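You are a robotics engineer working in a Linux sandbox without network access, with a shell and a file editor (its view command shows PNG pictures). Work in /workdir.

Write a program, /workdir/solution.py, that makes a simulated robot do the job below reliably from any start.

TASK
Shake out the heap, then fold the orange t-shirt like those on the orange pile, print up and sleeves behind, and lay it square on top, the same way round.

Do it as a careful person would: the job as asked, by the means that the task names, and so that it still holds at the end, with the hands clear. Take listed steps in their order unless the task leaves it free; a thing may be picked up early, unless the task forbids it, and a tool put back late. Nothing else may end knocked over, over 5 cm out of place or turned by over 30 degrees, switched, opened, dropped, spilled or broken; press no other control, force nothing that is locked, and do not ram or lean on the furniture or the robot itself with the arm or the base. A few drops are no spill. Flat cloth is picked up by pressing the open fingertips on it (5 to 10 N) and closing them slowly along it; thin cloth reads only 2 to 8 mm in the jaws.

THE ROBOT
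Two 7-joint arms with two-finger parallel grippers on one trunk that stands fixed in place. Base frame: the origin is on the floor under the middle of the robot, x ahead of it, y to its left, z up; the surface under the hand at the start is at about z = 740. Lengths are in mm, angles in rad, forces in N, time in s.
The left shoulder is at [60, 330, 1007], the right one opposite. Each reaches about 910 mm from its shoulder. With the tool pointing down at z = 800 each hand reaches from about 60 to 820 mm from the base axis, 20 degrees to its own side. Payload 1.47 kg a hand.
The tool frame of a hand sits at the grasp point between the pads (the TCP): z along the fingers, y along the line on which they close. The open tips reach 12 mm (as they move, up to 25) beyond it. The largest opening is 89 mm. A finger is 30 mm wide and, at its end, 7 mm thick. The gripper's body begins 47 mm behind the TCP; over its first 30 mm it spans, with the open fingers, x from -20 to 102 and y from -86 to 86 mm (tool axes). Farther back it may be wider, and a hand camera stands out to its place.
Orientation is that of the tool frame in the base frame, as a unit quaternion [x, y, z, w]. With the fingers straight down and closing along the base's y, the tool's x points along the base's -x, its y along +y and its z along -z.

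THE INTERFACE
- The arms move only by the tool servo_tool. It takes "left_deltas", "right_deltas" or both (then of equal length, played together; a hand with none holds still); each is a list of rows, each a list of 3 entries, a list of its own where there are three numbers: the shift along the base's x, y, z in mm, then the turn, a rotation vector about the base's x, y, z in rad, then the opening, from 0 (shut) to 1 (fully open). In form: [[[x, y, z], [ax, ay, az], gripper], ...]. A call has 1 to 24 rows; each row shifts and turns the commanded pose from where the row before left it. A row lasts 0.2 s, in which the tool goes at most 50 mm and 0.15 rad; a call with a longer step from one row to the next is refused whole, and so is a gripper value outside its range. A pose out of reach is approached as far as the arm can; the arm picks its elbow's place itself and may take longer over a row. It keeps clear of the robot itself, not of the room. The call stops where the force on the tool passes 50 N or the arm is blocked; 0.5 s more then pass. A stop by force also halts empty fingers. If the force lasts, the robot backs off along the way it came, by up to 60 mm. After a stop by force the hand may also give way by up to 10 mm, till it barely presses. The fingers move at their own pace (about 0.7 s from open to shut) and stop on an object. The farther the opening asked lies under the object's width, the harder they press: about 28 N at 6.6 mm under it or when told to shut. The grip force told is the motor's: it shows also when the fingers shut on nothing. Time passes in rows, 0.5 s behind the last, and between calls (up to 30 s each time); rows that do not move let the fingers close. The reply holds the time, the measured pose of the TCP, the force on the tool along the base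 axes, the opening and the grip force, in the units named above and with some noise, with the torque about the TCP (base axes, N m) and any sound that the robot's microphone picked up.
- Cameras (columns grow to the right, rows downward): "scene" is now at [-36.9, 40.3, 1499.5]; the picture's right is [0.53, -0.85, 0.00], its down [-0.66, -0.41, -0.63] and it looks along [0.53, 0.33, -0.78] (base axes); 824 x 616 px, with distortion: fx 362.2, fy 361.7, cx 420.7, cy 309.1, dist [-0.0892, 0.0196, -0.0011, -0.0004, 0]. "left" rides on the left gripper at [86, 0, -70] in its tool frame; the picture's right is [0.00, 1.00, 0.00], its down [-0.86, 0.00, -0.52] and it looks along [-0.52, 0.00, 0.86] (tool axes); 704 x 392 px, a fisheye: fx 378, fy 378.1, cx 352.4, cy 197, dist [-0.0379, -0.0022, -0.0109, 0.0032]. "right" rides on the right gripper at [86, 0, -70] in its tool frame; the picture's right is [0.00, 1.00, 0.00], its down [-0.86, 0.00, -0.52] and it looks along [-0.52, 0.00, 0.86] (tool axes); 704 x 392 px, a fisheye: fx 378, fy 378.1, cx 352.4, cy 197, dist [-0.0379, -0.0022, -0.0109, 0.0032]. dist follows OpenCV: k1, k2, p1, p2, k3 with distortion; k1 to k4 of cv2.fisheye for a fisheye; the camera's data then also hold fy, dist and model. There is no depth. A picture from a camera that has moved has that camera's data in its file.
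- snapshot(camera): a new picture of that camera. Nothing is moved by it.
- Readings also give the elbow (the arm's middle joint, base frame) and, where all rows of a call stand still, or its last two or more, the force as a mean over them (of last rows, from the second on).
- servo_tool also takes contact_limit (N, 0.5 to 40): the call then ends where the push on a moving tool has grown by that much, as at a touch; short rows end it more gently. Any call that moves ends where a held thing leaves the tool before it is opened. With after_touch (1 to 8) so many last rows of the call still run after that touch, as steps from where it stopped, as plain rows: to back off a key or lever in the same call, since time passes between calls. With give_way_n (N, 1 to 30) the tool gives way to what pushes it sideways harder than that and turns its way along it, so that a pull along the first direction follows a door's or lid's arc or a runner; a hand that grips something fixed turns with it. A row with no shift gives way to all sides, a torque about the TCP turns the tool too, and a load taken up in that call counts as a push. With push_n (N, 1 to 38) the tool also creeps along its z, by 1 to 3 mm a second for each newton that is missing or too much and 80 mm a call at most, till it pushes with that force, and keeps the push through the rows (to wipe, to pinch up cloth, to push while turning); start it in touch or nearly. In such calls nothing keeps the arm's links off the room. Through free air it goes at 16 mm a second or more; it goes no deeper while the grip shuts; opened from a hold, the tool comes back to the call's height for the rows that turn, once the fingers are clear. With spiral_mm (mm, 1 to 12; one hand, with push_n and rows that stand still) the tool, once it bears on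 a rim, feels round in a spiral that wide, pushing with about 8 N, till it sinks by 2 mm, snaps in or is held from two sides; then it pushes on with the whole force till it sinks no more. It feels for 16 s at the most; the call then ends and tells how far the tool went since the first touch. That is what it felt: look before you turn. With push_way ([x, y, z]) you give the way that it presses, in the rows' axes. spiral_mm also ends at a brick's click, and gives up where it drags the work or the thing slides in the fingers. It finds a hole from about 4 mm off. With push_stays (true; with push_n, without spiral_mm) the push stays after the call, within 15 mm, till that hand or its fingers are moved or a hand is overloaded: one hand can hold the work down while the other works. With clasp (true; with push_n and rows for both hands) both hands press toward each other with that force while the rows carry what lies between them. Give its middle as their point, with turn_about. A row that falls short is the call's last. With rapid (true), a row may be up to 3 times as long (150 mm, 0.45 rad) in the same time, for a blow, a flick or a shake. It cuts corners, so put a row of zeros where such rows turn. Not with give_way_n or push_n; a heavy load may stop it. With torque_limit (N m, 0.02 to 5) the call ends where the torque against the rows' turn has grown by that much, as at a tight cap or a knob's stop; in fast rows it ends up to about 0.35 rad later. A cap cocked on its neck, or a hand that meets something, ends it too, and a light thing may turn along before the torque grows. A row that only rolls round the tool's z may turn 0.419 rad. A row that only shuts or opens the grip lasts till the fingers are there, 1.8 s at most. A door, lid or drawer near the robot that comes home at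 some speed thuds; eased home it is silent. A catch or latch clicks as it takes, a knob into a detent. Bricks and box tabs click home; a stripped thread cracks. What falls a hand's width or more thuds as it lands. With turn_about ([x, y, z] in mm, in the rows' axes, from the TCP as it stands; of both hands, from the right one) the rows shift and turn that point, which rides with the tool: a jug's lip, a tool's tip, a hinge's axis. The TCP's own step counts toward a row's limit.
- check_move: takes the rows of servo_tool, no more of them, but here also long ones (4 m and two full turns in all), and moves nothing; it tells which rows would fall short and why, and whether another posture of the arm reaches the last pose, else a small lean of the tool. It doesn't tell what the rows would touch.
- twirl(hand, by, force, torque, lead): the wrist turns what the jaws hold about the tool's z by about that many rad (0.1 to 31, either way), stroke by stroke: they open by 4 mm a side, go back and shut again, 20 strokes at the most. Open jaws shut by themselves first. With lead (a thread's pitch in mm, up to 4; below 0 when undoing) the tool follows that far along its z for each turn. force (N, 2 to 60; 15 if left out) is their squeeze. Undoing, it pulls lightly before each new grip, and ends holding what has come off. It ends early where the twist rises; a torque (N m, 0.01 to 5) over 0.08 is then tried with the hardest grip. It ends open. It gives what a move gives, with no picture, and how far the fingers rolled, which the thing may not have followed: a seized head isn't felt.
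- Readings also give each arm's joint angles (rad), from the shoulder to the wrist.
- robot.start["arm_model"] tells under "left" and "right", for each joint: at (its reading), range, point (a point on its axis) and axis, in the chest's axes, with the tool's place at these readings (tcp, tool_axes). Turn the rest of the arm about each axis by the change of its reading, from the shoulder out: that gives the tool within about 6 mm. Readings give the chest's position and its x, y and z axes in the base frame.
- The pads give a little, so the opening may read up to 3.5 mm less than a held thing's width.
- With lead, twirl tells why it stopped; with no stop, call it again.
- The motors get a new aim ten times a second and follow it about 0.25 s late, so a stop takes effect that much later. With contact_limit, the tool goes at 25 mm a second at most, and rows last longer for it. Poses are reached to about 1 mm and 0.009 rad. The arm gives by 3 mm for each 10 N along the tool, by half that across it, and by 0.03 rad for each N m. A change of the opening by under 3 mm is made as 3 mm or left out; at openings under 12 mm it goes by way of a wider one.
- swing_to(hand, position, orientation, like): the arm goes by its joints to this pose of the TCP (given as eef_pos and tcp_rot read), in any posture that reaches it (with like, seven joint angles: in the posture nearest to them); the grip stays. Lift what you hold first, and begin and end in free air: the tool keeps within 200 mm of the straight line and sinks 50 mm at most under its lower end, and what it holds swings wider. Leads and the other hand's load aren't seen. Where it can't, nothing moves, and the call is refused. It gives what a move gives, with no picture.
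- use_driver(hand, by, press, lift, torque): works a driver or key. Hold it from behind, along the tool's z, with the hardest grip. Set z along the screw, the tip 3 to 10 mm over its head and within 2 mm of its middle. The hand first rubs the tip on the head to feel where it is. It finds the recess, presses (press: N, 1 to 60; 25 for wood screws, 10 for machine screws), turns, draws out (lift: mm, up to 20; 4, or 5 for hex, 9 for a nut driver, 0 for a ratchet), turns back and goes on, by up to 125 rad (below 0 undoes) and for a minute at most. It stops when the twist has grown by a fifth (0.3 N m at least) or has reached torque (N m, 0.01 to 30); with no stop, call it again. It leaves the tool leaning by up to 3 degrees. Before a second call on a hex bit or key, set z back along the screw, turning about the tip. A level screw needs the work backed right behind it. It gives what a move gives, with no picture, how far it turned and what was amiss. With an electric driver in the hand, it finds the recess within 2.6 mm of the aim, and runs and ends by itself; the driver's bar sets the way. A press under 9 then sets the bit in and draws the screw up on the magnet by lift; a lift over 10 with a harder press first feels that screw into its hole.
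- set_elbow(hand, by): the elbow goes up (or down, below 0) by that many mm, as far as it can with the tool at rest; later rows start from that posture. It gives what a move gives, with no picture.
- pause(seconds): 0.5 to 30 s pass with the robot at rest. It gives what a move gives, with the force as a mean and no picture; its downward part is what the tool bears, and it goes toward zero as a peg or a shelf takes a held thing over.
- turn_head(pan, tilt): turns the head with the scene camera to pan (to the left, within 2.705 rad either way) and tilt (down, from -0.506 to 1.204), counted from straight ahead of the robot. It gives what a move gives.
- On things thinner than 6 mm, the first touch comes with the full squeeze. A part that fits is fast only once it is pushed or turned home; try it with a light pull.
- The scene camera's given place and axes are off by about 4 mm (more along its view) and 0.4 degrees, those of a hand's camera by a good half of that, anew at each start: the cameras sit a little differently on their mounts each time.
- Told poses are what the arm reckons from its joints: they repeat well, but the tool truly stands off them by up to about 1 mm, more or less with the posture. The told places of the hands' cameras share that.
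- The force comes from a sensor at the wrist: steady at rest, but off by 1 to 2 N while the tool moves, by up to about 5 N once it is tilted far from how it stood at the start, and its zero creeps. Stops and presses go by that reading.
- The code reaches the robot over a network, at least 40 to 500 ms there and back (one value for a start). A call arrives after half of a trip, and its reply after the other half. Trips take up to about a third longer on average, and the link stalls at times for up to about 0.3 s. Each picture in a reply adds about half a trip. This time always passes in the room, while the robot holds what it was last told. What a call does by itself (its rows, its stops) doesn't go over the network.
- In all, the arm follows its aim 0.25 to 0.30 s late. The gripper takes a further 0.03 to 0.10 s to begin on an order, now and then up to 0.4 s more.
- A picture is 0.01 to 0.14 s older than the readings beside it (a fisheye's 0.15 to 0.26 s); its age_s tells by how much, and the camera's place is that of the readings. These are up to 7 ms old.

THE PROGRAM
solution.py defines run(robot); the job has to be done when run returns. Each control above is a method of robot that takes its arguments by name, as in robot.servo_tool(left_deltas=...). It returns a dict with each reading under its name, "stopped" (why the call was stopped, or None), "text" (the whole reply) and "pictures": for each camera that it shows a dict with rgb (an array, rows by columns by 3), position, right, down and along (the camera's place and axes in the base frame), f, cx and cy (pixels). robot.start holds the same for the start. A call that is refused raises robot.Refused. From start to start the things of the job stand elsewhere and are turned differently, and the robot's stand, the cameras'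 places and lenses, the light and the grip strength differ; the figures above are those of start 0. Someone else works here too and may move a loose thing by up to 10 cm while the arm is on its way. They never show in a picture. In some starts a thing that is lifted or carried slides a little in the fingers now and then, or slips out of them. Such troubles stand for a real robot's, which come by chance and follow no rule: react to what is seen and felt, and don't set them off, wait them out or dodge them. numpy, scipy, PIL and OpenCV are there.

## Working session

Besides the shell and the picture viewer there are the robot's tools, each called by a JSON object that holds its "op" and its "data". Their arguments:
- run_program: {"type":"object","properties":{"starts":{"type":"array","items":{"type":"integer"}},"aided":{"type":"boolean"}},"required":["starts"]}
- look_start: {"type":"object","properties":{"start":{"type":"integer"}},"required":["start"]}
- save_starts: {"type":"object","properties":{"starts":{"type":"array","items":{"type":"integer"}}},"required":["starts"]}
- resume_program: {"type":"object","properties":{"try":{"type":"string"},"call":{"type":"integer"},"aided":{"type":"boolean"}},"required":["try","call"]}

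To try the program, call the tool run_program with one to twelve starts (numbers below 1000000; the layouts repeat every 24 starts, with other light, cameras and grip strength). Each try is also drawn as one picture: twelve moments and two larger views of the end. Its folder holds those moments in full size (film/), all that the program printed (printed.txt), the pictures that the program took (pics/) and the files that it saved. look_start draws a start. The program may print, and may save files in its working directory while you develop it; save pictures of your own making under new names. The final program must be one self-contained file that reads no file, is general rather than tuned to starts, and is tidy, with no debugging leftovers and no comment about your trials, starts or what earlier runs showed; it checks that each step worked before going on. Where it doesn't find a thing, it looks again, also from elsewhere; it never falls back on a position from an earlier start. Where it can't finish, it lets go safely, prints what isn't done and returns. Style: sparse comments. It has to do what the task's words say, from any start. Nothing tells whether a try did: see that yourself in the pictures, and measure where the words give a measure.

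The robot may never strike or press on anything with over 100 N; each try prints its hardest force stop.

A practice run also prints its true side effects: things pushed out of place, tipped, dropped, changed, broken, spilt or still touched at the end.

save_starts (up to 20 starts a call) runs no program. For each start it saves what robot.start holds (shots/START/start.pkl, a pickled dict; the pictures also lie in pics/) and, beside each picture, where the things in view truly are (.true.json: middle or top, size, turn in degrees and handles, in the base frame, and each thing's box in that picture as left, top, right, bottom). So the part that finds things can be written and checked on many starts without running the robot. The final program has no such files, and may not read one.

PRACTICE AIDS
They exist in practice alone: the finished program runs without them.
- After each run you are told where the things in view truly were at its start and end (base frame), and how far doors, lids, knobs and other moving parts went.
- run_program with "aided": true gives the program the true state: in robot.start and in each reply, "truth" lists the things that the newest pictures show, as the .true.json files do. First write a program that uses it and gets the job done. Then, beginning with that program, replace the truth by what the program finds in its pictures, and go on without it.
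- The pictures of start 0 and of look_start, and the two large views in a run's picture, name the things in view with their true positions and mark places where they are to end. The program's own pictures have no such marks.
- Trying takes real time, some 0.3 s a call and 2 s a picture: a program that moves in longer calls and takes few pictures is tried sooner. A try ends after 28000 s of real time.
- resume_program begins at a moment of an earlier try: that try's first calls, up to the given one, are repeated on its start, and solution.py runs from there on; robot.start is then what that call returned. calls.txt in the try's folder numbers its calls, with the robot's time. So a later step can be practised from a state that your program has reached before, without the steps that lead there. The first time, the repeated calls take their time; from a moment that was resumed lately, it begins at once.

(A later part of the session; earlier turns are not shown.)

View /workdir/pics/a.png

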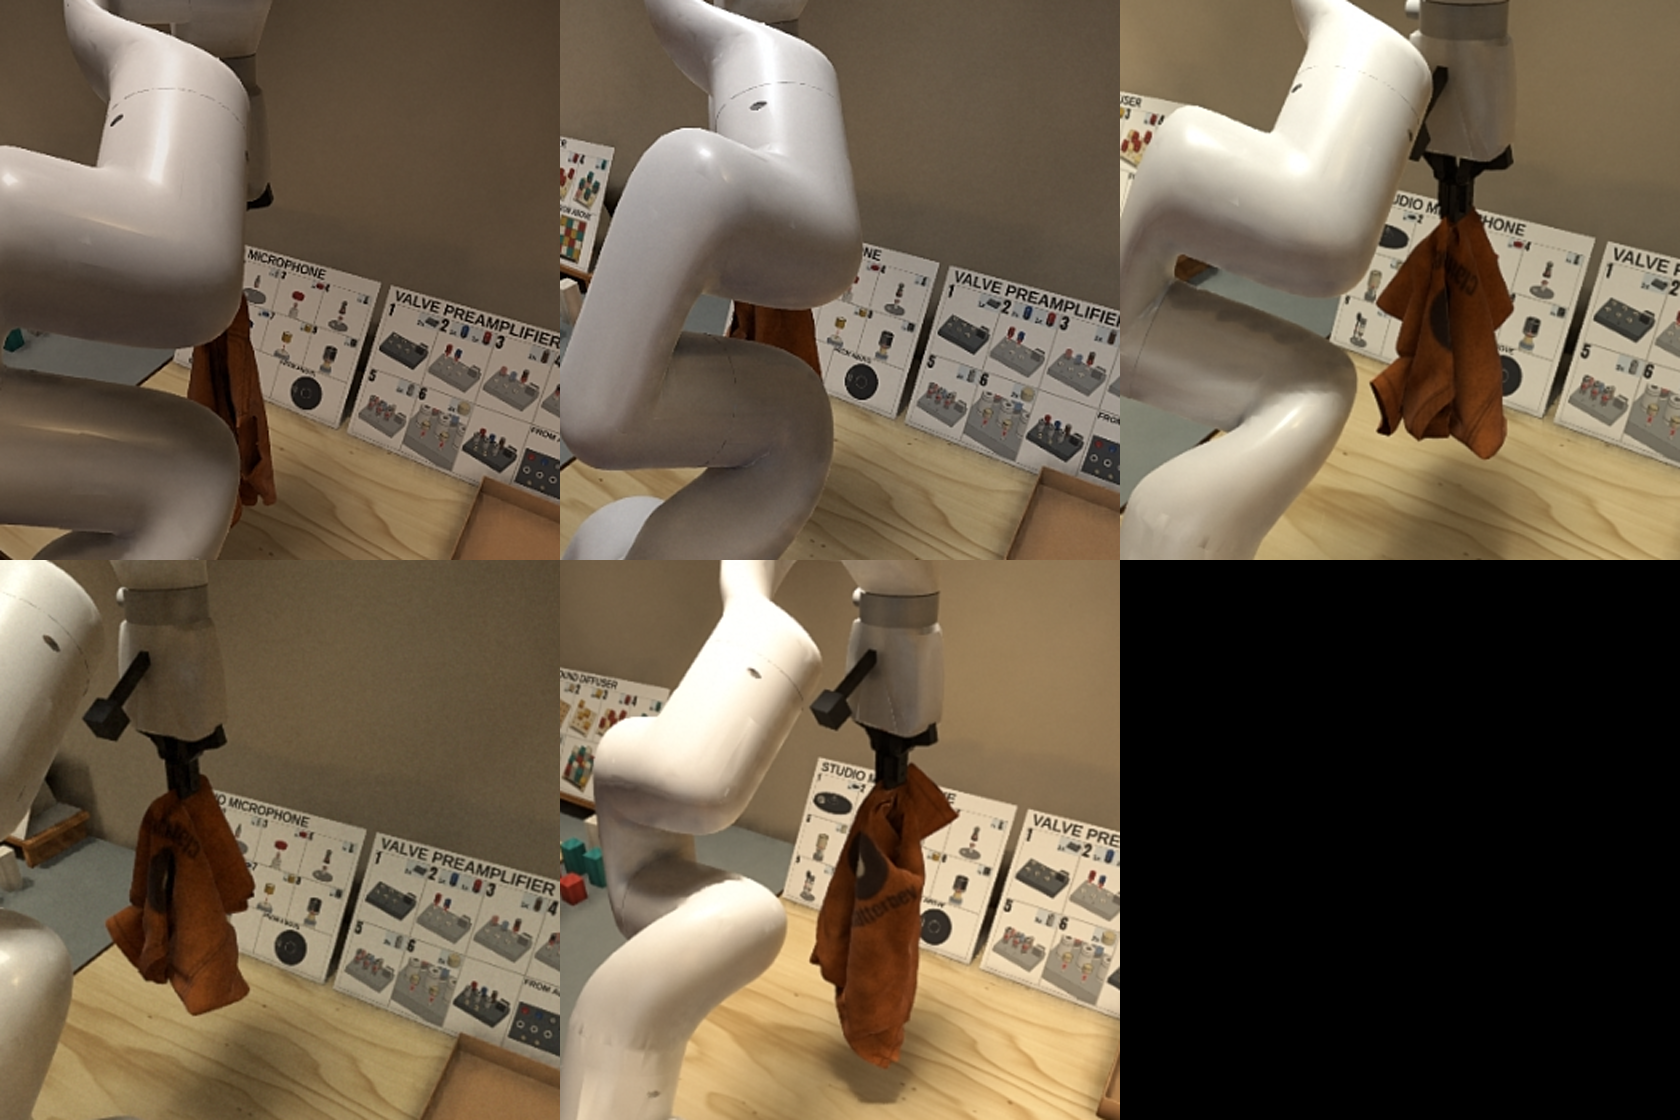

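View /workdir/pics/b.png

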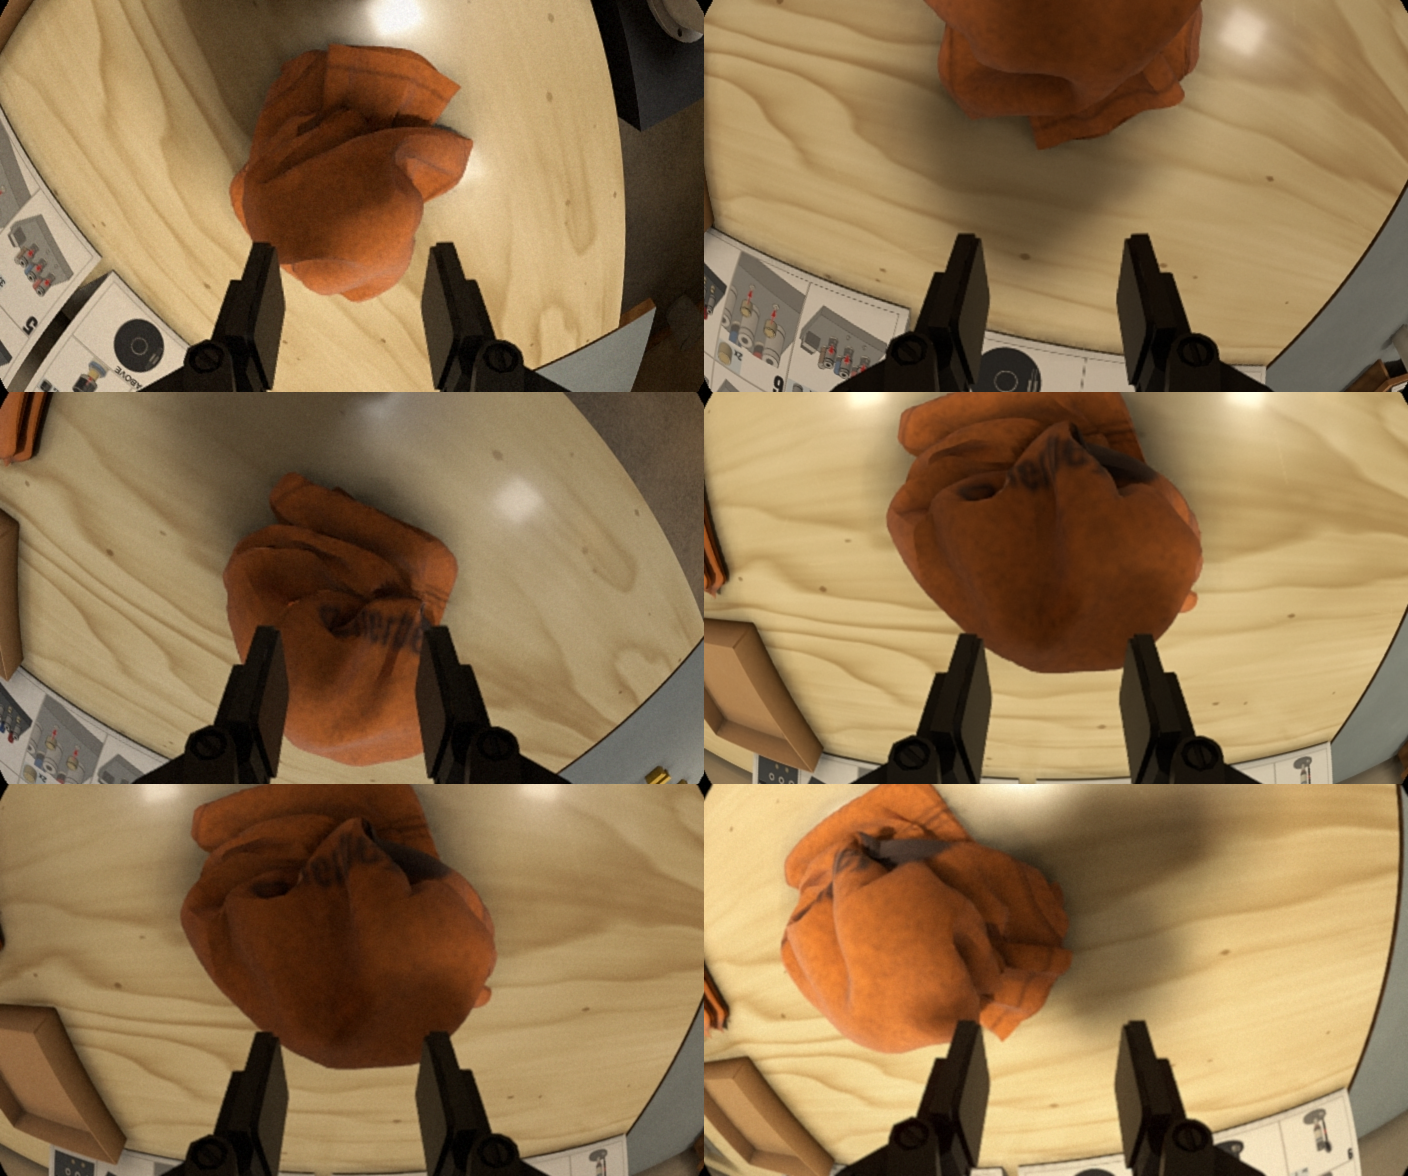

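```bash
cd /workdir; cat > dev/lib1.py <<'E'
import numpy as np, cv2, time, os, json, pickle
from scipy.spatial.transform import Rotation as Rot
TABLE = 740.0
HANDS = ('left', 'right')
SHOULDER = {'left': np.array([60., 330., 1007.]), 'right': np.array([60., -330., 1007.])}
def unit(v):
    v = np.asarray(v, float); return v / (np.linalg.norm(v) + 1e-9)
def polar(a): return np.array([np.cos(a), np.sin(a)])
def angle(v): return float(np.arctan2(v[1], v[0]))
def wrap(a, period=2*np.pi): return (a + period / 2) % period - period / 2
def at(xy, h): return np.array([xy[0], xy[1], TABLE + h])
def rotation(p):
    return Rot.from_rotvec([p[5], -p[4], 0]) * Rot.from_euler('z', p[3] - np.pi) * Rot.from_quat([0, 1, 0, 0])
def stretch(hand, pos, lean):
    t = np.linalg.norm(lean)
    a = np.append(unit(lean) * np.sin(t), -np.cos(t))
    w = pos - 247 * a - SHOULDER[hand]
    along = w @ a
    return np.hypot(along, np.linalg.norm(w - along * a) - 76)
def needed_lean(hand, pos, way=None, least=0.0, most=1.35):
    way = unit((pos - SHOULDER[hand])[:2]) if way is None else way
    ts = np.arange(least, most + 1e-6, 0.03)
    s = np.array([stretch(hand, pos, way * t) for t in ts])
    return way * ts[np.argmax(s < 622) if (s < 622).any() else np.argmin(s)]

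class Bot:
    def __init__(s, robot):
        s.r = robot; s.truth = None; s.t0=time.time()
        r = robot.start
        s.pose = {}
        for h in HANDS:
            w = r[h + '_gripper_width']
            s.pose[h] = np.array([0, 0, 0, 0, 0, 0, 0. if w < 15 else min(1., w / 88.9)])
            s.pose[h][3] = angle(np.array(r[h+'_eef_pos'])-SHOULDER[h]) + r[h+'_joint angles'][6] * (1 if h=='left' else -1)
        s.note(r)
    def note(s, r):
        if 'left_eef_pos' in r:
            s.last = r
            for h in HANDS:
                p = s.pose[h]; R = Rot.from_quat(r[h + '_tcp_rot']); a = R.apply([0, 0, 1])
                p[:3] = r[h + '_eef_pos']
                p[4:6] = unit(a[:2]) * np.arccos(np.clip(-a[2], -1, 1))
                p[3] += wrap(angle((Rot.from_rotvec([-p[5], p[4], 0]) * R).apply([1, 0, 0])) - p[3])
        for t in r.get('truth') or []:
            if t['name'] == 'orange t-shirt': s.truth = t
        return r
    def goal(s, hand, pos=None, heading=None, lean=None, grip=None, base=None):
        p = (s.pose[hand] if base is None else base).copy()
        if pos is not None: p[:3] = pos
        if heading is not None: p[3] = heading
        p[4:6] = needed_lean(hand, p[:3]) if lean is None and pos is not None else p[4:6] if lean is None else lean
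        if grip is not None: p[6] = grip
        return p
    def go(s, step=48., turn=0.14, least=1, **kw):
        ways = {h: np.vstack([s.pose[h], kw.pop(h)]) for h in HANDS if h in kw}
        rows = {h: [] for h in ways}
        for i in range(len(next(iter(ways.values()))) - 1):
            n = least
            for w in ways.values():
                d = w[i + 1] - w[i]
                n = max(n, int(np.ceil(np.linalg.norm(d[:3]) / step)), int(np.ceil((abs(d[3]) + np.linalg.norm(d[4:6])) / turn)))
            for h, w in ways.items():
                pts = np.linspace(w[i], w[i + 1], n + 1)
                for a, b in zip(pts, pts[1:]):
                    rows[h].append([(b - a)[:3].tolist(), (rotation(b) * rotation(a).inv()).as_rotvec().tolist(), float(np.clip(b[6], 0, 1))])
        for k in range(0, len(next(iter(rows.values()))), 24):
            r = s.note(s.r.servo_tool(**{h + '_deltas': v[k:k + 24] for h, v in rows.items()}, **kw))
            for h in rows: s.pose[h][6] = rows[h][k:k + 24][-1][2]
            if r['stopped']:
                print('  stopped', r['stopped']); break
        for h, w in ways.items():
            e = np.linalg.norm(s.pose[h][:3] - w[-1][:3])
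            if e > 6 and 'push_n' not in kw: print('  short', h, round(e, 1), w[-1].round(2), s.pose[h].round(2), s.last[h+'_joint angles'])
        return r
    def snap(s, cam):
        return s.note(s.r.snapshot(camera=cam))['pictures'][cam]
    def show(s, tag=''):
        r = s.last
        print(f"{tag} t={r['time']} real={time.time()-s.t0:.0f}", *[f"| {h[0]} {np.round(r[h+'_eef_pos']).astype(int)} F {r[h+'_wrist_force']} w {r[h+'_gripper_width']} g {r[h+'_gripper_force']}" for h in HANDS], flush=True)
    def tr(s):
        t = s.truth
        print('   truth', np.array(t['own_corners']).astype(int).tolist(), 'neck', t['neck'], 'open', t['lies_open'], 'top', t['top_z'], flush=True)
    def corners(s): return np.array(s.truth['own_corners'])

    def park(s):
        return s.goal('right', [330, -120, 1050], heading=0.5, grip=0.5)
    def look(s, xy, tag=''):
        s.go(left=s.goal('left', [xy[0] + 45, xy[1], 1240], 0, [0.42, 0], 1), right=s.park())
        p = s.snap('left'); s.show('look ' + tag); s.tr()
        return p
    def pinch_pose(s, hand, xy, axis, opening=0.45, h=0):
        out = angle(xy - SHOULDER[hand][:2])
        heading = out + wrap(axis + np.pi / 2 - out, np.pi)
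        lean = needed_lean(hand, at(xy, 25), polar(heading), most=0.7)
        if stretch(hand, at(xy, 25), lean) > 630:
            heading = out; lean = needed_lean(hand, at(xy, 25), polar(heading), most=0.8)
        t = np.linalg.norm(lean)
        pos = at(xy - unit(lean) * (22 * np.sin(t) - 15*np.cos(t)*min(1,t/0.15)), 22 * np.cos(t) + 15 * np.sin(t) + h)
        return np.concatenate([pos, [heading], lean, [opening]])
    def pinch(s, force=7, n=5, **poses):
        up = lambda p, d: p + np.array([0, 0, d, 0, 0, 0, 0])
        s.go(**{h: [up(p, 100), up(p, 10)] for h, p in poses.items()})
        for h in poses:
            p = s.pose[h].copy(); q = p.copy(); q[6] = 0
            path = [p] * 3 + list(np.linspace(p, q, n + 1)[1:])
            s.go(**{h: path}, push_n=force, push_way=[0, 0, -1])
        s.show('pinched')
    def release(s, *hands, opening=0.4, rise=70):
        s.go(**{h: [s.goal(h, grip=opening/2), s.goal(h, grip=opening), s.goal(h, grip=opening), s.goal(h, s.pose[h][:3] + [0, 0, rise], grip=opening, lean=s.pose[h][4:6])] for h in hands})
E
cat > dev/mk.sh <<'E'
#!/bin/bash
cat /workdir/dev/lib1.py - > /workdir/solution.py
E
dev/mk.sh <<'E'
def run(robot):
    st=int(os.getcwd().split('start')[-1].split('_')[0])
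    b=Bot(robot)
    c=np.array(b.truth['centre'])[:2]
    E=c[0]-229-(22 if b.truth['neck'][1]<c[1] else 0)
    Y=c[1]+400+(8 if b.truth['neck'][1]<c[1] else 0)
    mid=np.array([E+260,Y-370])
    b.go(left=b.goal('left',b.pose['left'][:3],heading=1.6,lean=[0,0]),right=b.goal('right',[330,-120,1050],heading=1.6))
    b.look(mid,'heap')
    b.go(left=[b.goal('left',at(c,140),0,grip=0.5),b.goal('left',at(c,70),0,grip=0.5)])
    b.go(left=b.goal('left',grip=0)); b.show('top')
    x=E+200
    top=b.goal('left',at([x,Y-500],430))
    b.go(left=[b.goal('left',at(c,330)),top])
    lo=top.copy(); lo[2]-=90
    b.go(left=[lo,top,lo,top,top],step=140,turn=0.4,rapid=True); b.show('shaken')
    b.snap('scene'); b.tr()
    b.go(left=[b.goal('left',at([x,Y-540],300)),b.goal('left',at([x,Y-200],40))]); b.release('left')
    b.look(mid,'laid1')
    oc=b.corners(); c=np.array(b.truth['centre'])
    k=2 if oc[2][1]<oc[3][1] else 3
    d=unit((c-oc[k])[:2])
    par=st%2
    b.pinch(left=b.pinch_pose('left',oc[k][:2]+d*(18 if par else 10),angle(d)+par*np.pi/2))
    b.go(left=[b.goal('left',at([x,Y-560],520),0,lean=[0.5,0])]); b.show('hung')
    b.snap('scene'); b.tr()
    b.go(left=[b.goal('left',at([x,Y-570],440),0,lean=[0.3,0]),b.goal('left',at([x,Y-100],40))]); b.release('left')
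    b.look(mid,'laid2')
    oc=b.corners(); c=np.array(b.truth['centre'])
    po={}
    for h,i in (('left',k),('right',5-k)):
        d=unit((c-oc[i])[:2])
        po[h]=b.pinch_pose(h,oc[i][:2]+d*(18 if par else 10),angle(d)+par*np.pi/2)
    b.pinch(**po)
    yr=Y-600; w=410
    two=lambda x,z:dict(left=b.goal('left',at([x,yr+w],z)),right=b.goal('right',at([x,yr],z)))
    b.go(**two(E+80,400)); b.show('stretched')
    b.snap('scene'); b.tr()
    a,e=two(E+60,320),two(E+380,35)
    b.go(**{h:[a[h],e[h]] for h in HANDS}); b.show('down'); b.release('left','right')
    b.look(mid,'laid3')
    oc=b.corners(); c=np.array(b.truth['centre'])
    po={}
    for h,i in zip(HANDS,(0,1) if oc[0][1]>oc[1][1] else (1,0)):
        d=unit((c-oc[i])[:2])
        po[h]=b.pinch_pose(h,oc[i][:2]+d*(22 if par else 14),np.pi/2 if par else angle(d))
    b.pinch(**po)
    yr=Y-530; w=255
    b.go(**two(E+80,450)); b.show('stretched')
    b.snap('scene'); b.tr()
    a,e=two(E+60,380),two(E+440,35)
    b.go(**{h:[a[h],e[h]] for h in HANDS}); b.show('down'); b.release('left','right')
    b.look(mid,'laid4')
E
```

```text
(no output)
```

{"op": "run_program", "data": {"starts": [0,1,2,3,6,7,8,9,10,11,12,15], "aided": true}}

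```text
start 0: the program ran to its end; ended at 98 s after 38 calls; force stops 1, the hardest at 55 N; side effects: none; picture: runs/006_start0/film.png
truly, at the start (base frame, mm): orange t-shirt middle [441.0, 376.0, 772.0], its own corners (two of the hem, then the upper outer ends) [[438.0, 438.0, 742.0], [438.0, 389.0, 741.0], [345.0, 344.0, 741.0], [512.0, 424.0, 741.0]], the middle of its top edge [420.0, 288.0, 744.0], 20% lying open; folded orange t-shirt middle [353.0, 34.0, 771.0], turned -83.0 degrees; folded orange t-shirt middle [365.0, 43.0, 750.0], turned -85.0 degrees; card tray middle [615.0, -45.0, 762.0], turned -90.0 degrees; preamp leaflet middle [824.0, 130.0, 873.0], turned -90.0 degrees; earplug case middle [380.0, -295.0, 749.0], turned -2.0 degrees
truly, at the end (base frame, mm): orange t-shirt middle [379.0, 521.0, 759.0], its own corners (two of the hem, then the upper outer ends) [[389.0, 384.0, 742.0], [338.0, 416.0, 746.0], [394.0, 703.0, 749.0], [396.0, 673.0, 749.0]], the middle of its top edge [464.0, 588.0, 745.0], 27% lying open; folded orange t-shirt middle [353.0, 34.0, 771.0], turned -83.0 degrees; folded orange t-shirt middle [365.0, 43.0, 750.0], turned -85.0 degrees; earplug case middle [380.0, -295.0, 749.0], turned -2.0 degrees; valve carton middle [340.0, -385.0, 752.0], turned -94.0 degrees; harmonica middle [265.0, -375.0, 749.0], turned -87.0 degrees; pick tin middle [418.0, -390.0, 749.0], turned -85.0 degrees; card tray middle [615.0, -45.0, 762.0], turned -90.0 degrees; guitar tuner middle [497.0, -385.0, 748.0], turned -93.0 degrees
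02 -6.000e-02  1.000e-01 -0.000e+00
  4.500e-01] [-0.387, -0.059, -0.332, 2.171, 0.063, 0.949, -0.813]
  short right 250.2 [3.9335e+02 6.5851e+02 7.7619e+02 1.2500e+00 2.5000e-01 7.4000e-01
 4.5000e-01] [3.759e+02 4.502e+02 9.137e+02 1.050e+00 1.800e-01 5.400e-01 4.500e-01] [1.093, 1.288, 0.407, 0.414, -0.396, 0.899, 0.208]
pinched t=58.6 real=448 | l [417 627 932] F [0.4, -0.1, 0.4] w 0.0 g 22.8 | r [376 450 892] F [0.0, 0.0, -0.1] w 0.0 g 20.1
stretched t=61.1 real=452 | l [ 270  594 1139] F [0.3, 0.2, -0.1] w 0.0 g 22.6 | r [ 270  184 1138] F [0.2, -0.2, -0.8] w 0.0 g 19.5
   truth [[389, 384, 742], [338, 416, 746], [394, 703, 749], [396, 673, 749]] neck [464.0, 588.0, 745.0] open 0.27 top 817.0
down t=64.8 real=459 | l [570 594 775] F [0.1, -0.1, 0.1] w 0.0 g 22.3 | r [571 184 776] F [0.0, -0.4, -0.4] w 0.0 g 19.8
look laid3 t=70.9 real=467 | l [ 496  414 1239] F [0.5, -0.2, 0.1] w 88.9 g 0.0 | r [ 331 -120 1050] F [0.0, 0.0, 0.0] w 44.9 g 0.0
   truth [[389, 384, 742], [338, 416, 746], [394, 703, 749], [396, 673, 749]] neck [464.0, 588.0, 745.0] open 0.27 top 817.0
  stopped stopped in row 13 (left hand): the force on the tool passed its limit at 55 N (the readings are from after the stop) (hand on the other arm); the commanded pose is now the measured one
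  short left 108.3 [ 3.4309e+02  4.2904e+02  7.7200e+02 -3.7000e-01  0.0000e+00  0.0000e+00
  4.5000e-01] [ 3.530e+02  4.492e+02  8.779e+02 -2.700e-01  1.000e-02 -7.000e-02
  4.500e-01] [-0.162, -0.4, -0.265, 2.693, -0.04, 0.852, -0.651]
  short right 105.6 [3.8927e+02 4.0083e+02 7.7644e+02 1.1500e+00 2.0000e-01 4.4000e-01
 4.5000e-01] [3.913e+02 3.807e+02 8.801e+02 1.130e+00 2.000e-01 5.100e-01 4.500e-01] [0.846, 0.908, 0.424, 1.232, -0.492, 0.532, 0.258]
pinched t=81.9 real=480 | l [356 449 858] F [0.3, 0.1, 0.2] w 0.0 g 21.6 | r [389 373 836] F [0.1, -0.1, 0.0] w 0.0 g 22.7
stretched t=85.4 real=486 | l [ 270  509 1190] F [-0.1, -0.1, 0.3] w 0.0 g 21.1 | r [ 270  254 1189] F [0.0, 0.1, 0.0] w 0.0 g 23.0
   truth [[389, 384, 742], [338, 416, 746], [394, 703, 749], [396, 673, 749]] neck [464.0, 588.0, 745.0] open 0.27 top 817.0
down t=90.2 real=495 | l [629 510 776] F [0.1, 0.1, 0.4] w 0.0 g 21.5 | r [629 255 776] F [0.1, -0.1, -0.2] w 0.0 g 23.0
look laid4 t=97.7 real=506 | l [ 495  414 1240] F [0.5, 0.2, 0.1] w 88.9 g 0.0 | r [ 331 -122 1048] F [0.2, 0.0, 0.2] w 44.9 g 0.1
   truth [[389, 384, 742], [338, 416, 746], [394, 703, 749], [396, 673, 749]] neck [464.0, 588.0, 745.0] open 0.27 top 817.0

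start 1: the program ran to its end; ended at 110 s after 38 calls; force stops 0; side effects: none; picture: runs/006_start1/film.png
truly, at the start (base frame, mm): orange t-shirt middle [419.0, 384.0, 772.0], its own corners (two of the hem, then the upper outer ends) [[422.0, 322.0, 742.0], [421.0, 371.0, 741.0], [515.0, 416.0, 741.0], [348.0, 337.0, 741.0]], the middle of its top edge [440.0, 473.0, 744.0], 20% lying open; folded orange t-shirt middle [356.0, 15.0, 771.0], turned -94.0 degrees; folded orange t-shirt middle [366.0, 14.0, 750.0], turned -97.0 degrees; card tray middle [615.0, -45.0, 762.0], turned -90.0 degrees
truly, at the end (base frame, mm): orange t-shirt middle [564.0, 494.0, 761.0], its own corners (two of the hem, then the upper outer ends) [[620.0, 517.0, 793.0], [515.0, 403.0, 743.0], [541.0, 407.0, 789.0], [366.0, 607.0, 752.0]], the middle of its top edge [592.0, 539.0, 746.0], 24% lying open; folded orange t-shirt middle [356.0, 15.0, 771.0], turned -94.0 degrees; folded orange t-shirt middle [366.0, 14.0, 750.0], turned -97.0 degrees; earplug case middle [380.0, -295.0, 749.0], turned -2.0 degrees; valve carton middle [340.0, -385.0, 752.0], turned -94.0 degrees; harmonica middle [265.0, -375.0, 749.0], turned -87.0 degrees; pick tin middle [418.0, -390.0, 749.0], turned -85.0 degrees; card tray middle [615.0, -45.0, 762.0], turned -90.0 degrees; guitar tuner middle [497.0, -385.0, 748.0], turned -93.0 degrees
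ck [384.0, 470.0, 759.0] open 0.37 top 776.0
pinched t=65.2 real=582 | l [383 690 768] F [0.2, 0.3, 6.3] w 3.0 g 26.9 | r [453 297 772] F [1.5, 0.6, 6.8] w 7.6 g 5.5
  short right 7.4 [ 270.    184.   1140.      1.66    0.      0.      0.  ] [ 2.6810e+02  1.8420e+02  1.1329e+03  1.6500e+00 -1.0000e-02 -0.0000e+00
  0.0000e+00] [0.817, 0.387, 0.532, 1.103, -0.185, 1.707, -0.363]
stretched t=68.7 real=626 | l [ 269  592 1135] F [-0.3, -0.4, -0.1] w 2.7 g 26.3 | r [ 268  184 1133] F [0.1, 0.2, -0.2] w 7.2 g 3.7
   truth [[214, 264, 1071], [260, 145, 1060], [275, 150, 1126], [267, 605, 1119]] neck [231.0, 366.0, 1058.0] open 0.27 top 1130.0
down t=72.4 real=680 | l [570 594 774] F [-0.2, 0.1, -0.1] w 2.7 g 26.2 | r [571 183 774] F [-0.1, 0.7, 2.6] w 7.2 g 3.8
look laid3 t=79.1 real=717 | l [ 494  415 1240] F [-0.4, 0.3, 0.8] w 88.9 g 0.1 | r [ 330 -120 1051] F [0.3, 0.2, 0.3] w 44.8 g 0.2
   truth [[493, 269, 763], [522, 148, 750], [577, 146, 761], [583, 612, 752]] neck [507.0, 369.0, 756.0] open 0.33 top 783.0
pinched t=94.6 real=908 | l [509 285 773] F [-0.6, 0.0, 6.2] w 6.8 g 22.7 | r [526 173 770] F [-0.2, 2.8, 7.0] w 7.2 g 3.1
  stopped stopped in row 4 (right hand): the held thing left the tool; the commanded pose is now the measured one
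  short left 376.2 [ 270.  509. 1190.    0.    0.    0.    0.] [436.7 351.4 891.9  -0.    0.    0.    0. ] [-0.08, -0.204, 0.023, 2.491, 0.005, 0.857, -0.063]
  short right 357.3 [2.70e+02 2.54e+02 1.19e+03 0.00e+00 1.00e-01 2.80e-01 0.00e+00] [ 4.505e+02  1.931e+02  8.877e+02 -0.000e+00  3.000e-02  8.000e-02
  0.000e+00] [0.665, 0.663, 0.354, 1.396, -0.218, 1.038, 1.045]
stretched t=96.5 real=931 | l [437 351 892] F [-0.6, 0.1, -0.3] w 6.5 g 21.7 | r [450 193 888] F [-0.1, 0.0, -0.4] w 0.0 g 13.1
   truth [[418, 349, 877], [410, 291, 744], [426, 259, 759], [588, 579, 752]] neck [442.0, 395.0, 809.0] open 0.21 top 885.0
down t=101.5 real=994 | l [630 511 780] F [-4.0, 0.7, 12.2] w 6.5 g 22.0 | r [630 255 778] F [-0.4, 0.6, 1.3] w 0.0 g 13.0
  short left 6.6 [ 6.303e+02  5.108e+02  8.504e+02  0.000e+00 -0.000e+00  0.000e+00
  4.000e-01] [ 6.292e+02  5.085e+02  8.443e+02 -0.000e+00  0.000e+00  0.000e+00
  4.000e-01] [-0.131, 0.559, -0.208, 1.648, 0.133, 0.949, -0.389]
look laid4 t=109.6 real=1054 | l [ 495  414 1240] F [-0.4, 0.6, 0.1] w 88.5 g 0.0 | r [ 329 -120 1050] F [0.3, 0.3, 0.0] w 44.8 g 0.1
   truth [[620, 517, 793], [515, 403, 743], [541, 407, 789], [366, 607, 752]] neck [592.0, 539.0, 746.0] open 0.24 top 821.0

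start 2: the program ran to its end; ended at 107 s after 38 calls; force stops 0; side effects: none; picture: runs/006_start2/film.png
truly, at the start (base frame, mm): orange t-shirt middle [469.0, 434.0, 772.0], its own corners (two of the hem, then the upper outer ends) [[472.0, 372.0, 742.0], [472.0, 421.0, 741.0], [565.0, 466.0, 741.0], [398.0, 386.0, 741.0]], the middle of its top edge [490.0, 522.0, 744.0], 20% lying open; folded orange t-shirt middle [387.0, 42.0, 771.0], turned -88.0 degrees; folded orange t-shirt middle [398.0, 47.0, 750.0], turned -90.0 degrees; card tray middle [660.0, 10.0, 762.0], turned -88.0 degrees; earplug case middle [430.0, -245.0, 749.0], turned -2.0 degrees
truly, at the end (base frame, mm): orange t-shirt middle [415.0, 657.0, 758.0], its own corners (two of the hem, then the upper outer ends) [[339.0, 590.0, 755.0], [378.0, 583.0, 756.0], [299.0, 631.0, 741.0], [631.0, 647.0, 766.0]], the middle of its top edge [396.0, 623.0, 784.0], 30% lying open; folded orange t-shirt middle [387.0, 42.0, 771.0], turned -88.0 degrees; earplug case middle [430.0, -245.0, 749.0], turned -2.0 degrees; folded orange t-shirt middle [398.0, 47.0, 750.0], turned -90.0 degrees; harmonica middle [315.0, -325.0, 749.0], turned -87.0 degrees; valve carton middle [390.0, -335.0, 752.0], turned -94.0 degrees; pick tin middle [468.0, -340.0, 749.0], turned -85.0 degrees; guitar tuner middle [547.0, -335.0, 748.0], turned -93.0 degrees
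ight 23.3 [4.4908e+02 4.5130e+02 7.7619e+02 1.1100e+00 3.5000e-01 7.0000e-01
 4.5000e-01] [4.485e+02 4.487e+02 7.993e+02 1.110e+00 3.500e-01 6.900e-01 4.500e-01] [1.1, 1.506, 0.038, 0.433, -0.058, 0.428, 0.019]
pinched t=70.7 real=681 | l [449 727 768] F [-0.8, -2.2, 7.1] w 7.2 g 3.1 | r [448 447 791] F [0.4, 0.2, 2.0] w 23.2 g 0.7
  stopped stopped in row 9 (right hand): the held thing left the tool; the commanded pose is now the measured one
stretched t=73.5 real=731 | l [ 318  644 1135] F [-0.1, 0.4, -1.1] w 3.4 g 27.0 | r [ 320  234 1138] F [0.2, 0.3, -0.1] w 0.8 g 0.0
   truth [[331, 594, 776], [358, 584, 765], [299, 631, 741], [323, 644, 1125]] neck [237.0, 657.0, 891.0] open 0.16 top 1129.0
down t=76.4 real=760 | l [621 644 777] F [-0.1, 0.1, 1.0] w 3.4 g 27.5 | r [619 235 778] F [0.0, 0.5, 2.2] w 0.4 g 0.1
look laid3 t=82.0 real=782 | l [ 545  464 1240] F [-0.3, 0.2, -0.1] w 88.9 g 0.0 | r [ 331 -119 1050] F [-0.1, 0.0, 0.0] w 44.5 g 0.0
   truth [[339, 590, 755], [378, 583, 756], [299, 631, 741], [631, 647, 766]] neck [396.0, 623.0, 784.0] open 0.3 top 809.0
  short left 150.7 [3.4950e+02 5.9926e+02 7.7200e+02 2.2900e+00 0.0000e+00 0.0000e+00
 4.5000e-01] [ 3.780e+02  5.779e+02  9.184e+02  1.950e+00  6.000e-02 -0.000e+00
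  4.500e-01] [-0.927, -0.197, 0.241, 2.405, 0.113, 0.887, 1.19]
  short right 174.4 [3.8267e+02 5.9098e+02 7.7619e+02 1.2300e+00 2.6000e-01 7.4000e-01
 4.5000e-01] [3.734e+02 4.663e+02 8.978e+02 1.100e+00 2.200e-01 6.000e-01 4.500e-01] [1.166, 1.302, 0.11, 0.449, -0.098, 0.75, 0.106]
pinched t=92.7 real=795 | l [379 578 898] F [-0.6, 0.4, 0.2] w 0.0 g 22.8 | r [374 466 882] F [0.6, -0.5, 0.4] w 0.0 g 20.1
stretched t=95.8 real=799 | l [ 320  559 1189] F [0.0, 0.1, -0.1] w 0.0 g 22.7 | r [ 320  306 1189] F [0.3, -0.3, 0.7] w 0.0 g 20.1
   truth [[339, 590, 755], [378, 583, 756], [299, 631, 741], [631, 647, 766]] neck [396.0, 623.0, 784.0] open 0.3 top 809.0
  short right 13.2 [6.80e+02 3.04e+02 7.75e+02 1.10e+00 7.10e-01 7.30e-01 0.00e+00] [6.703e+02 3.026e+02 7.838e+02 1.110e+00 7.000e-01 7.200e-01 0.000e+00] [0.794, 1.653, 0.03, 0.367, -0.084, 0.12, -0.251]
down t=99.7 real=808 | l [680 559 775] F [-0.4, 0.3, 0.0] w 0.0 g 22.8 | r [670 303 784] F [0.5, -0.5, 1.5] w 0.0 g 19.7
look laid4 t=106.4 real=817 | l [ 545  466 1238] F [-0.5, 0.4, -0.8] w 88.9 g 0.2 | r [ 330 -121 1049] F [0.0, 0.4, 0.2] w 44.8 g 0.0
   truth [[339, 590, 755], [378, 583, 756], [299, 631, 741], [631, 647, 766]] neck [396.0, 623.0, 784.0] open 0.3 top 809.0

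start 3: the program ran to its end; ended at 109 s after 38 calls; force stops 0; side effects: none; picture: runs/006_start3/film.png
truly, at the start (base frame, mm): orange t-shirt middle [569.0, 334.0, 772.0], its own corners (two of the hem, then the upper outer ends) [[572.0, 272.0, 742.0], [571.0, 321.0, 741.0], [665.0, 366.0, 741.0], [498.0, 287.0, 741.0]], the middle of its top edge [590.0, 423.0, 744.0], 20% lying open; folded orange t-shirt middle [512.0, -80.0, 771.0], turned -88.0 degrees; folded orange t-shirt middle [522.0, -76.0, 750.0], turned -91.0 degrees
truly, at the end (base frame, mm): orange t-shirt middle [698.0, 305.0, 749.0], its own corners (two of the hem, then the upper outer ends) [[769.0, 476.0, 742.0], [679.0, 209.0, 770.0], [639.0, 107.0, 747.0], [580.0, 505.0, 747.0]], the middle of its top edge [545.0, 251.0, 752.0], 58% lying open; folded orange t-shirt middle [512.0, -80.0, 771.0], turned -88.0 degrees; folded orange t-shirt middle [522.0, -76.0, 750.0], turned -91.0 degrees; earplug case middle [530.0, -345.0, 749.0], turned -2.0 degrees; harmonica middle [415.0, -425.0, 749.0], turned -87.0 degrees
 1246]] neck [564.0, 110.0, 1017.0] open 0.12 top 1254.0
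look laid2 t=52.4 real=480 | l [ 645  364 1240] F [-0.2, 0.3, 0.5] w 88.7 g 0.1 | r [ 330 -120 1050] F [0.0, 0.2, 0.2] w 44.5 g 0.1
   truth [[565, 347, 743], [523, 311, 741], [502, 203, 749], [553, 651, 757]] neck [599.0, 432.0, 742.0] open 0.42 top 777.0
pinched t=65.5 real=588 | l [550 636 769] F [-0.6, -0.1, 6.5] w 2.4 g 27.8 | r [502 228 767] F [-1.8, 0.0, 7.3] w 4.1 g 24.6
  short right 6.5 [4.20e+02 1.34e+02 1.14e+03 1.58e+00 6.00e-02 7.00e-02 0.00e+00] [4.1970e+02 1.3280e+02 1.1336e+03 1.5800e+00 5.0000e-02 6.0000e-02
 0.0000e+00] [0.585, 0.414, 0.49, 1.08, -0.204, 1.607, -0.564]
stretched t=68.8 real=625 | l [ 419  542 1135] F [-0.1, 0.0, 0.0] w 2.4 g 27.8 | r [ 420  133 1134] F [-0.2, 0.1, -0.2] w 4.1 g 24.5
   truth [[418, 487, 792], [419, 200, 788], [422, 108, 1118], [423, 558, 1122]] neck [485.0, 336.0, 1031.0] open 0.25 top 1129.0
down t=72.8 real=671 | l [721 545 775] F [-0.1, 0.2, 0.2] w 2.4 g 28.2 | r [720 134 774] F [-0.7, -1.3, -0.4] w 4.1 g 24.3
look laid3 t=79.2 real=701 | l [ 644  364 1240] F [0.0, -0.1, 0.5] w 88.7 g 0.1 | r [ 330 -120 1050] F [-0.1, 0.0, 0.1] w 44.9 g 0.0
   truth [[476, 502, 742], [507, 221, 742], [736, 114, 751], [724, 569, 753]] neck [742.0, 331.0, 742.0] open 0.69 top 784.0
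pinched t=95.0 real=821 | l [494 485 768] F [0.0, -1.9, 6.5] w 7.5 g 3.8 | r [534 240 769] F [-0.6, 0.3, 7.1] w 3.7 g 27.2
  short right 9.3 [4.20e+02 2.04e+02 1.19e+03 0.00e+00 2.00e-01 3.00e-01 0.00e+00] [ 4.1850e+02  2.0160e+02  1.1811e+03 -0.0000e+00  2.0000e-01  2.9000e-01
  0.0000e+00] [0.63, 0.422, 0.539, 1.031, -0.257, 1.393, 1.098]
stretched t=97.8 real=850 | l [ 418  460 1186] F [-0.2, -1.5, 0.1] w 3.7 g 27.7 | r [ 418  202 1181] F [0.2, 0.4, -1.1] w 3.7 g 28.6
   truth [[401, 461, 1160], [386, 199, 1062], [395, 196, 961], [395, 463, 916]] neck [460.0, 264.0, 878.0] open 0.22 top 1186.0
  short right 25.4 [ 7.80e+02  2.04e+02  7.75e+02 -0.00e+00  8.20e-01  6.10e-01  0.00e+00] [7.613e+02 2.030e+02 7.922e+02 0.000e+00 7.900e-01 5.900e-01 0.000e+00] [0.641, 1.607, 0.023, 0.408, -0.103, 0.145, 0.721]
down t=102.3 real=898 | l [780 459 775] F [-0.3, -0.6, 0.6] w 3.7 g 27.3 | r [761 203 792] F [-1.3, -2.2, -0.5] w 3.7 g 27.4
look laid4 t=108.5 real=922 | l [ 644  364 1241] F [-0.4, -0.5, 0.5] w 88.7 g 0.1 | r [ 330 -120 1049] F [-0.3, -0.2, -0.1] w 44.5 g 0.0
   truth [[769, 476, 742], [679, 209, 770], [639, 107, 747], [580, 505, 747]] neck [545.0, 251.0, 752.0] open 0.58 top 783.0

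start 6: the program ran to its end; ended at 115 s after 38 calls; force stops 0; side effects: none; picture: runs/006_start6/film.png
truly, at the start (base frame, mm): orange t-shirt middle [519.0, 434.0, 772.0], its own corners (two of the hem, then the upper outer ends) [[522.0, 372.0, 742.0], [521.0, 421.0, 741.0], [615.0, 466.0, 741.0], [448.0, 387.0, 741.0]], the middle of its top edge [540.0, 523.0, 744.0], 20% lying open; folded orange t-shirt middle [442.0, 63.0, 771.0], turned -82.0 degrees; folded orange t-shirt middle [454.0, 73.0, 750.0], turned -85.0 degrees; earplug case middle [480.0, -245.0, 749.0], turned -2.0 degrees; card tray middle [712.0, -8.0, 762.0], turned -89.0 degrees
truly, at the end (base frame, mm): orange t-shirt middle [562.0, 407.0, 750.0], its own corners (two of the hem, then the upper outer ends) [[698.0, 566.0, 766.0], [684.0, 303.0, 744.0], [507.0, 236.0, 747.0], [422.0, 595.0, 754.0]], the middle of its top edge [384.0, 353.0, 747.0], 64% lying open; folded orange t-shirt middle [442.0, 63.0, 771.0], turned -82.0 degrees; earplug case middle [480.0, -245.0, 749.0], turned -2.0 degrees; harmonica middle [365.0, -325.0, 749.0], turned -87.0 degrees; folded orange t-shirt middle [454.0, 73.0, 750.0], turned -85.0 degrees; valve carton middle [440.0, -335.0, 752.0], turned -94.0 degrees; pick tin middle [518.0, -340.0, 749.0], turned -85.0 degrees
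 [-0.4, 1.0, 6.5] w 7.6 g 3.2
  short left 6.7 [3.70e+02 6.44e+02 1.14e+03 5.00e-02 0.00e+00 0.00e+00 0.00e+00] [ 3.6930e+02  6.4320e+02  1.1334e+03  5.0000e-02 -1.0000e-02  0.0000e+00
  0.0000e+00] [-0.909, -0.103, 0.112, 1.676, 0.007, 1.571, -0.745]
  short right 11.9 [3.70e+02 2.34e+02 1.14e+03 9.90e-01 1.30e-01 2.40e-01 0.00e+00] [3.7020e+02 2.3160e+02 1.1283e+03 9.9000e-01 1.3000e-01 2.3000e-01
 0.0000e+00] [0.759, 0.445, 0.464, 1.108, -0.225, 1.37, 0.19]
stretched t=74.3 real=665 | l [ 369  643 1133] F [-0.2, -0.6, 0.0] w 3.5 g 23.8 | r [ 370  232 1128] F [0.4, 0.2, -0.8] w 4.3 g 27.6
   truth [[386, 586, 789], [344, 298, 798], [365, 220, 1101], [370, 644, 1116]] neck [334.0, 430.0, 1047.0] open 0.2 top 1125.0
down t=78.5 real=716 | l [669 645 777] F [0.0, -0.1, 0.2] w 3.5 g 24.2 | r [670 234 776] F [1.5, -0.7, -1.4] w 4.3 g 27.6
look laid3 t=85.1 real=740 | l [ 595  464 1240] F [-0.4, 0.5, 0.7] w 88.8 g 0.1 | r [ 329 -122 1051] F [-0.3, 0.0, -0.3] w 44.3 g 0.0
   truth [[403, 580, 742], [421, 302, 742], [686, 219, 742], [664, 664, 753]] neck [612.0, 432.0, 749.0] open 0.69 top 774.0
pinched t=100.6 real=853 | l [416 573 767] F [-0.3, -0.8, 7.2] w 2.7 g 27.9 | r [438 322 770] F [-0.4, 1.3, 6.5] w 5.1 g 3.7
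  short right 8.3 [3.70e+02 3.04e+02 1.19e+03 1.04e+00 2.50e-01 5.10e-01 0.00e+00] [3.6980e+02 3.0240e+02 1.1819e+03 1.0400e+00 2.5000e-01 5.0000e-01
 0.0000e+00] [0.74, 0.494, 0.6, 1.054, -0.36, 1.11, 0.234]
stretched t=103.3 real=879 | l [ 367  558 1186] F [-0.2, -0.3, 0.8] w 2.4 g 28.0 | r [ 370  302 1182] F [0.4, -0.5, -1.3] w 3.2 g 27.8
   truth [[364, 555, 1160], [362, 296, 1133], [377, 267, 877], [373, 577, 834]] neck [367.0, 355.0, 799.0] open 0.14 top 1176.0
  short left 45.9 [7.30e+02 5.59e+02 7.75e+02 9.20e-01 6.00e-02 2.00e-02 0.00e+00] [6.958e+02 5.594e+02 8.056e+02 9.200e-01 5.000e-02 2.000e-02 0.000e+00] [-0.529, 0.866, 0.274, 1.274, -0.248, 0.979, 0.7]
  short right 71.7 [7.30e+02 3.04e+02 7.75e+02 1.04e+00 7.40e-01 7.00e-01 0.00e+00] [6.765e+02 3.035e+02 8.228e+02 1.040e+00 6.600e-01 6.600e-01 0.000e+00] [0.75, 1.587, 0.251, 0.328, -0.394, 0.307, -0.105]
down t=108.0 real=916 | l [696 559 806] F [-0.3, -0.3, 0.0] w 2.4 g 28.0 | r [676 304 823] F [1.8, -1.1, -2.5] w 3.2 g 27.4
look laid4 t=114.2 real=935 | l [ 594  464 1240] F [-0.1, 0.6, 0.6] w 88.8 g 0.1 | r [ 330 -119 1051] F [-0.2, 0.1, -0.4] w 45.1 g 0.1
   truth [[698, 566, 766], [684, 303, 744], [507, 236, 747], [422, 595, 754]] neck [384.0, 353.0, 747.0] open 0.64 top 782.0

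start 7: the program ran to its end; ended at 111 s after 38 calls; force stops 0; side effects: none; picture: runs/006_start7/film.png
truly, at the start (base frame, mm): orange t-shirt middle [469.0, 434.0, 772.0], its own corners (two of the hem, then the upper outer ends) [[472.0, 372.0, 742.0], [471.0, 421.0, 741.0], [565.0, 466.0, 741.0], [398.0, 387.0, 741.0]], the middle of its top edge [490.0, 523.0, 744.0], 20% lying open; folded orange t-shirt middle [404.0, 36.0, 771.0], turned -96.0 degrees; folded orange t-shirt middle [413.0, 34.0, 750.0], turned -98.0 degrees; card tray middle [665.0, 5.0, 762.0], turned -90.0 degrees; earplug case middle [430.0, -245.0, 749.0], turned -2.0 degrees
truly, at the end (base frame, mm): orange t-shirt middle [480.0, 581.0, 757.0], its own corners (two of the hem, then the upper outer ends) [[662.0, 544.0, 761.0], [491.0, 460.0, 751.0], [282.0, 591.0, 749.0], [402.0, 631.0, 772.0]], the middle of its top edge [415.0, 578.0, 741.0], 39% lying open; folded orange t-shirt middle [404.0, 36.0, 771.0], turned -96.0 degrees; earplug case middle [430.0, -245.0, 749.0], turned -2.0 degrees; folded orange t-shirt middle [413.0, 34.0, 750.0], turned -98.0 degrees; harmonica middle [315.0, -325.0, 749.0], turned -87.0 degrees; valve carton middle [390.0, -335.0, 752.0], turned -94.0 degrees; pick tin middle [468.0, -340.0, 749.0], turned -85.0 degrees; guitar tuner middle [547.0, -335.0, 748.0], turned -93.0 degrees
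+00] [3.1850e+02 2.3380e+02 1.1337e+03 1.0400e+00 6.0000e-02 1.6000e-01
 0.0000e+00] [0.845, 0.461, 0.461, 1.035, -0.208, 1.513, 0.206]
stretched t=69.5 real=704 | l [ 319  640 1132] F [0.0, -7.3, -0.8] w 3.2 g 27.8 | r [ 318  234 1134] F [0.2, 7.5, -0.1] w 8.4 g 22.1
   truth [[245, 303, 1040], [333, 200, 1025], [309, 200, 1095], [315, 661, 1110]] neck [282.0, 429.0, 1063.0] open 0.24 top 1135.0
  short right 6.2 [6.20e+02 2.34e+02 7.75e+02 1.04e+00 3.20e-01 3.20e-01 0.00e+00] [6.195e+02 2.363e+02 7.807e+02 1.040e+00 3.100e-01 3.200e-01 0.000e+00] [0.637, 1.161, 0.284, 0.969, -0.389, 0.602, -0.07]
down t=72.7 real=753 | l [620 643 778] F [-0.5, -5.3, 1.0] w 3.2 g 27.9 | r [620 236 781] F [-0.5, 5.8, 3.8] w 8.0 g 21.4
  short right 7.4 [6.195e+02 2.363e+02 8.507e+02 1.040e+00 3.100e-01 3.200e-01 4.000e-01] [6.214e+02 2.326e+02 8.446e+02 1.040e+00 3.200e-01 3.100e-01 4.000e-01] [0.627, 1.045, 0.298, 0.995, -0.374, 0.693, -0.086]
look laid3 t=80.7 real=799 | l [ 546  464 1239] F [0.2, -0.1, 0.0] w 88.3 g 0.0 | r [ 331 -119 1049] F [-0.3, 0.1, 0.5] w 44.4 g 0.0
   truth [[517, 296, 742], [606, 175, 742], [619, 208, 748], [631, 626, 741]] neck [549.0, 414.0, 742.0] open 0.29 top 788.0
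pinched t=96.6 real=952 | l [537 309 768] F [-0.7, 0.5, 8.6] w 8.0 g 3.4 | r [612 200 774] F [-0.6, 1.9, 7.1] w 3.2 g 27.9
  stopped stopped in row 12 (right hand): the held thing left the tool; the commanded pose is now the measured one
  short right 8.8 [3.20e+02 3.04e+02 1.19e+03 0.00e+00 1.90e-01 4.70e-01 0.00e+00] [3.2110e+02 3.0040e+02 1.1821e+03 0.0000e+00 1.9000e-01 4.6000e-01
 0.0000e+00] [0.829, 0.44, 0.531, 1.082, -0.279, 1.173, 1.3]
stretched t=99.7 real=981 | l [ 317  558 1185] F [0.4, 0.2, -0.9] w 4.1 g 24.2 | r [ 321  300 1182] F [-0.1, 0.4, -0.6] w 0.0 g 15.5
   truth [[303, 557, 1164], [332, 511, 916], [237, 614, 747], [297, 636, 837]] neck [356.0, 638.0, 751.0] open 0.14 top 1176.0
  short right 13.1 [6.80e+02 3.04e+02 7.75e+02 0.00e+00 7.10e-01 7.30e-01 0.00e+00] [6.694e+02 3.029e+02 7.827e+02 0.000e+00 7.000e-01 7.300e-01 0.000e+00] [0.787, 1.646, 0.056, 0.386, -0.115, 0.105, 0.857]
down t=104.0 real=1030 | l [680 559 777] F [-0.9, -0.3, 2.4] w 4.1 g 24.5 | r [669 303 783] F [0.0, 0.2, 0.4] w 0.0 g 15.7
look laid4 t=110.6 real=1062 | l [ 545  464 1240] F [-0.1, 0.0, -0.1] w 88.8 g 0.1 | r [ 330 -120 1049] F [-0.3, 0.2, 0.2] w 44.8 g 0.2
   truth [[662, 544, 761], [491, 460, 751], [282, 591, 749], [402, 631, 772]] neck [415.0, 578.0, 741.0] open 0.39 top 803.0

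start 8: the program ran to its end; ended at 104 s after 38 calls; force stops 1, the hardest at 68 N; side effects: none; picture: runs/006_start8/film.png
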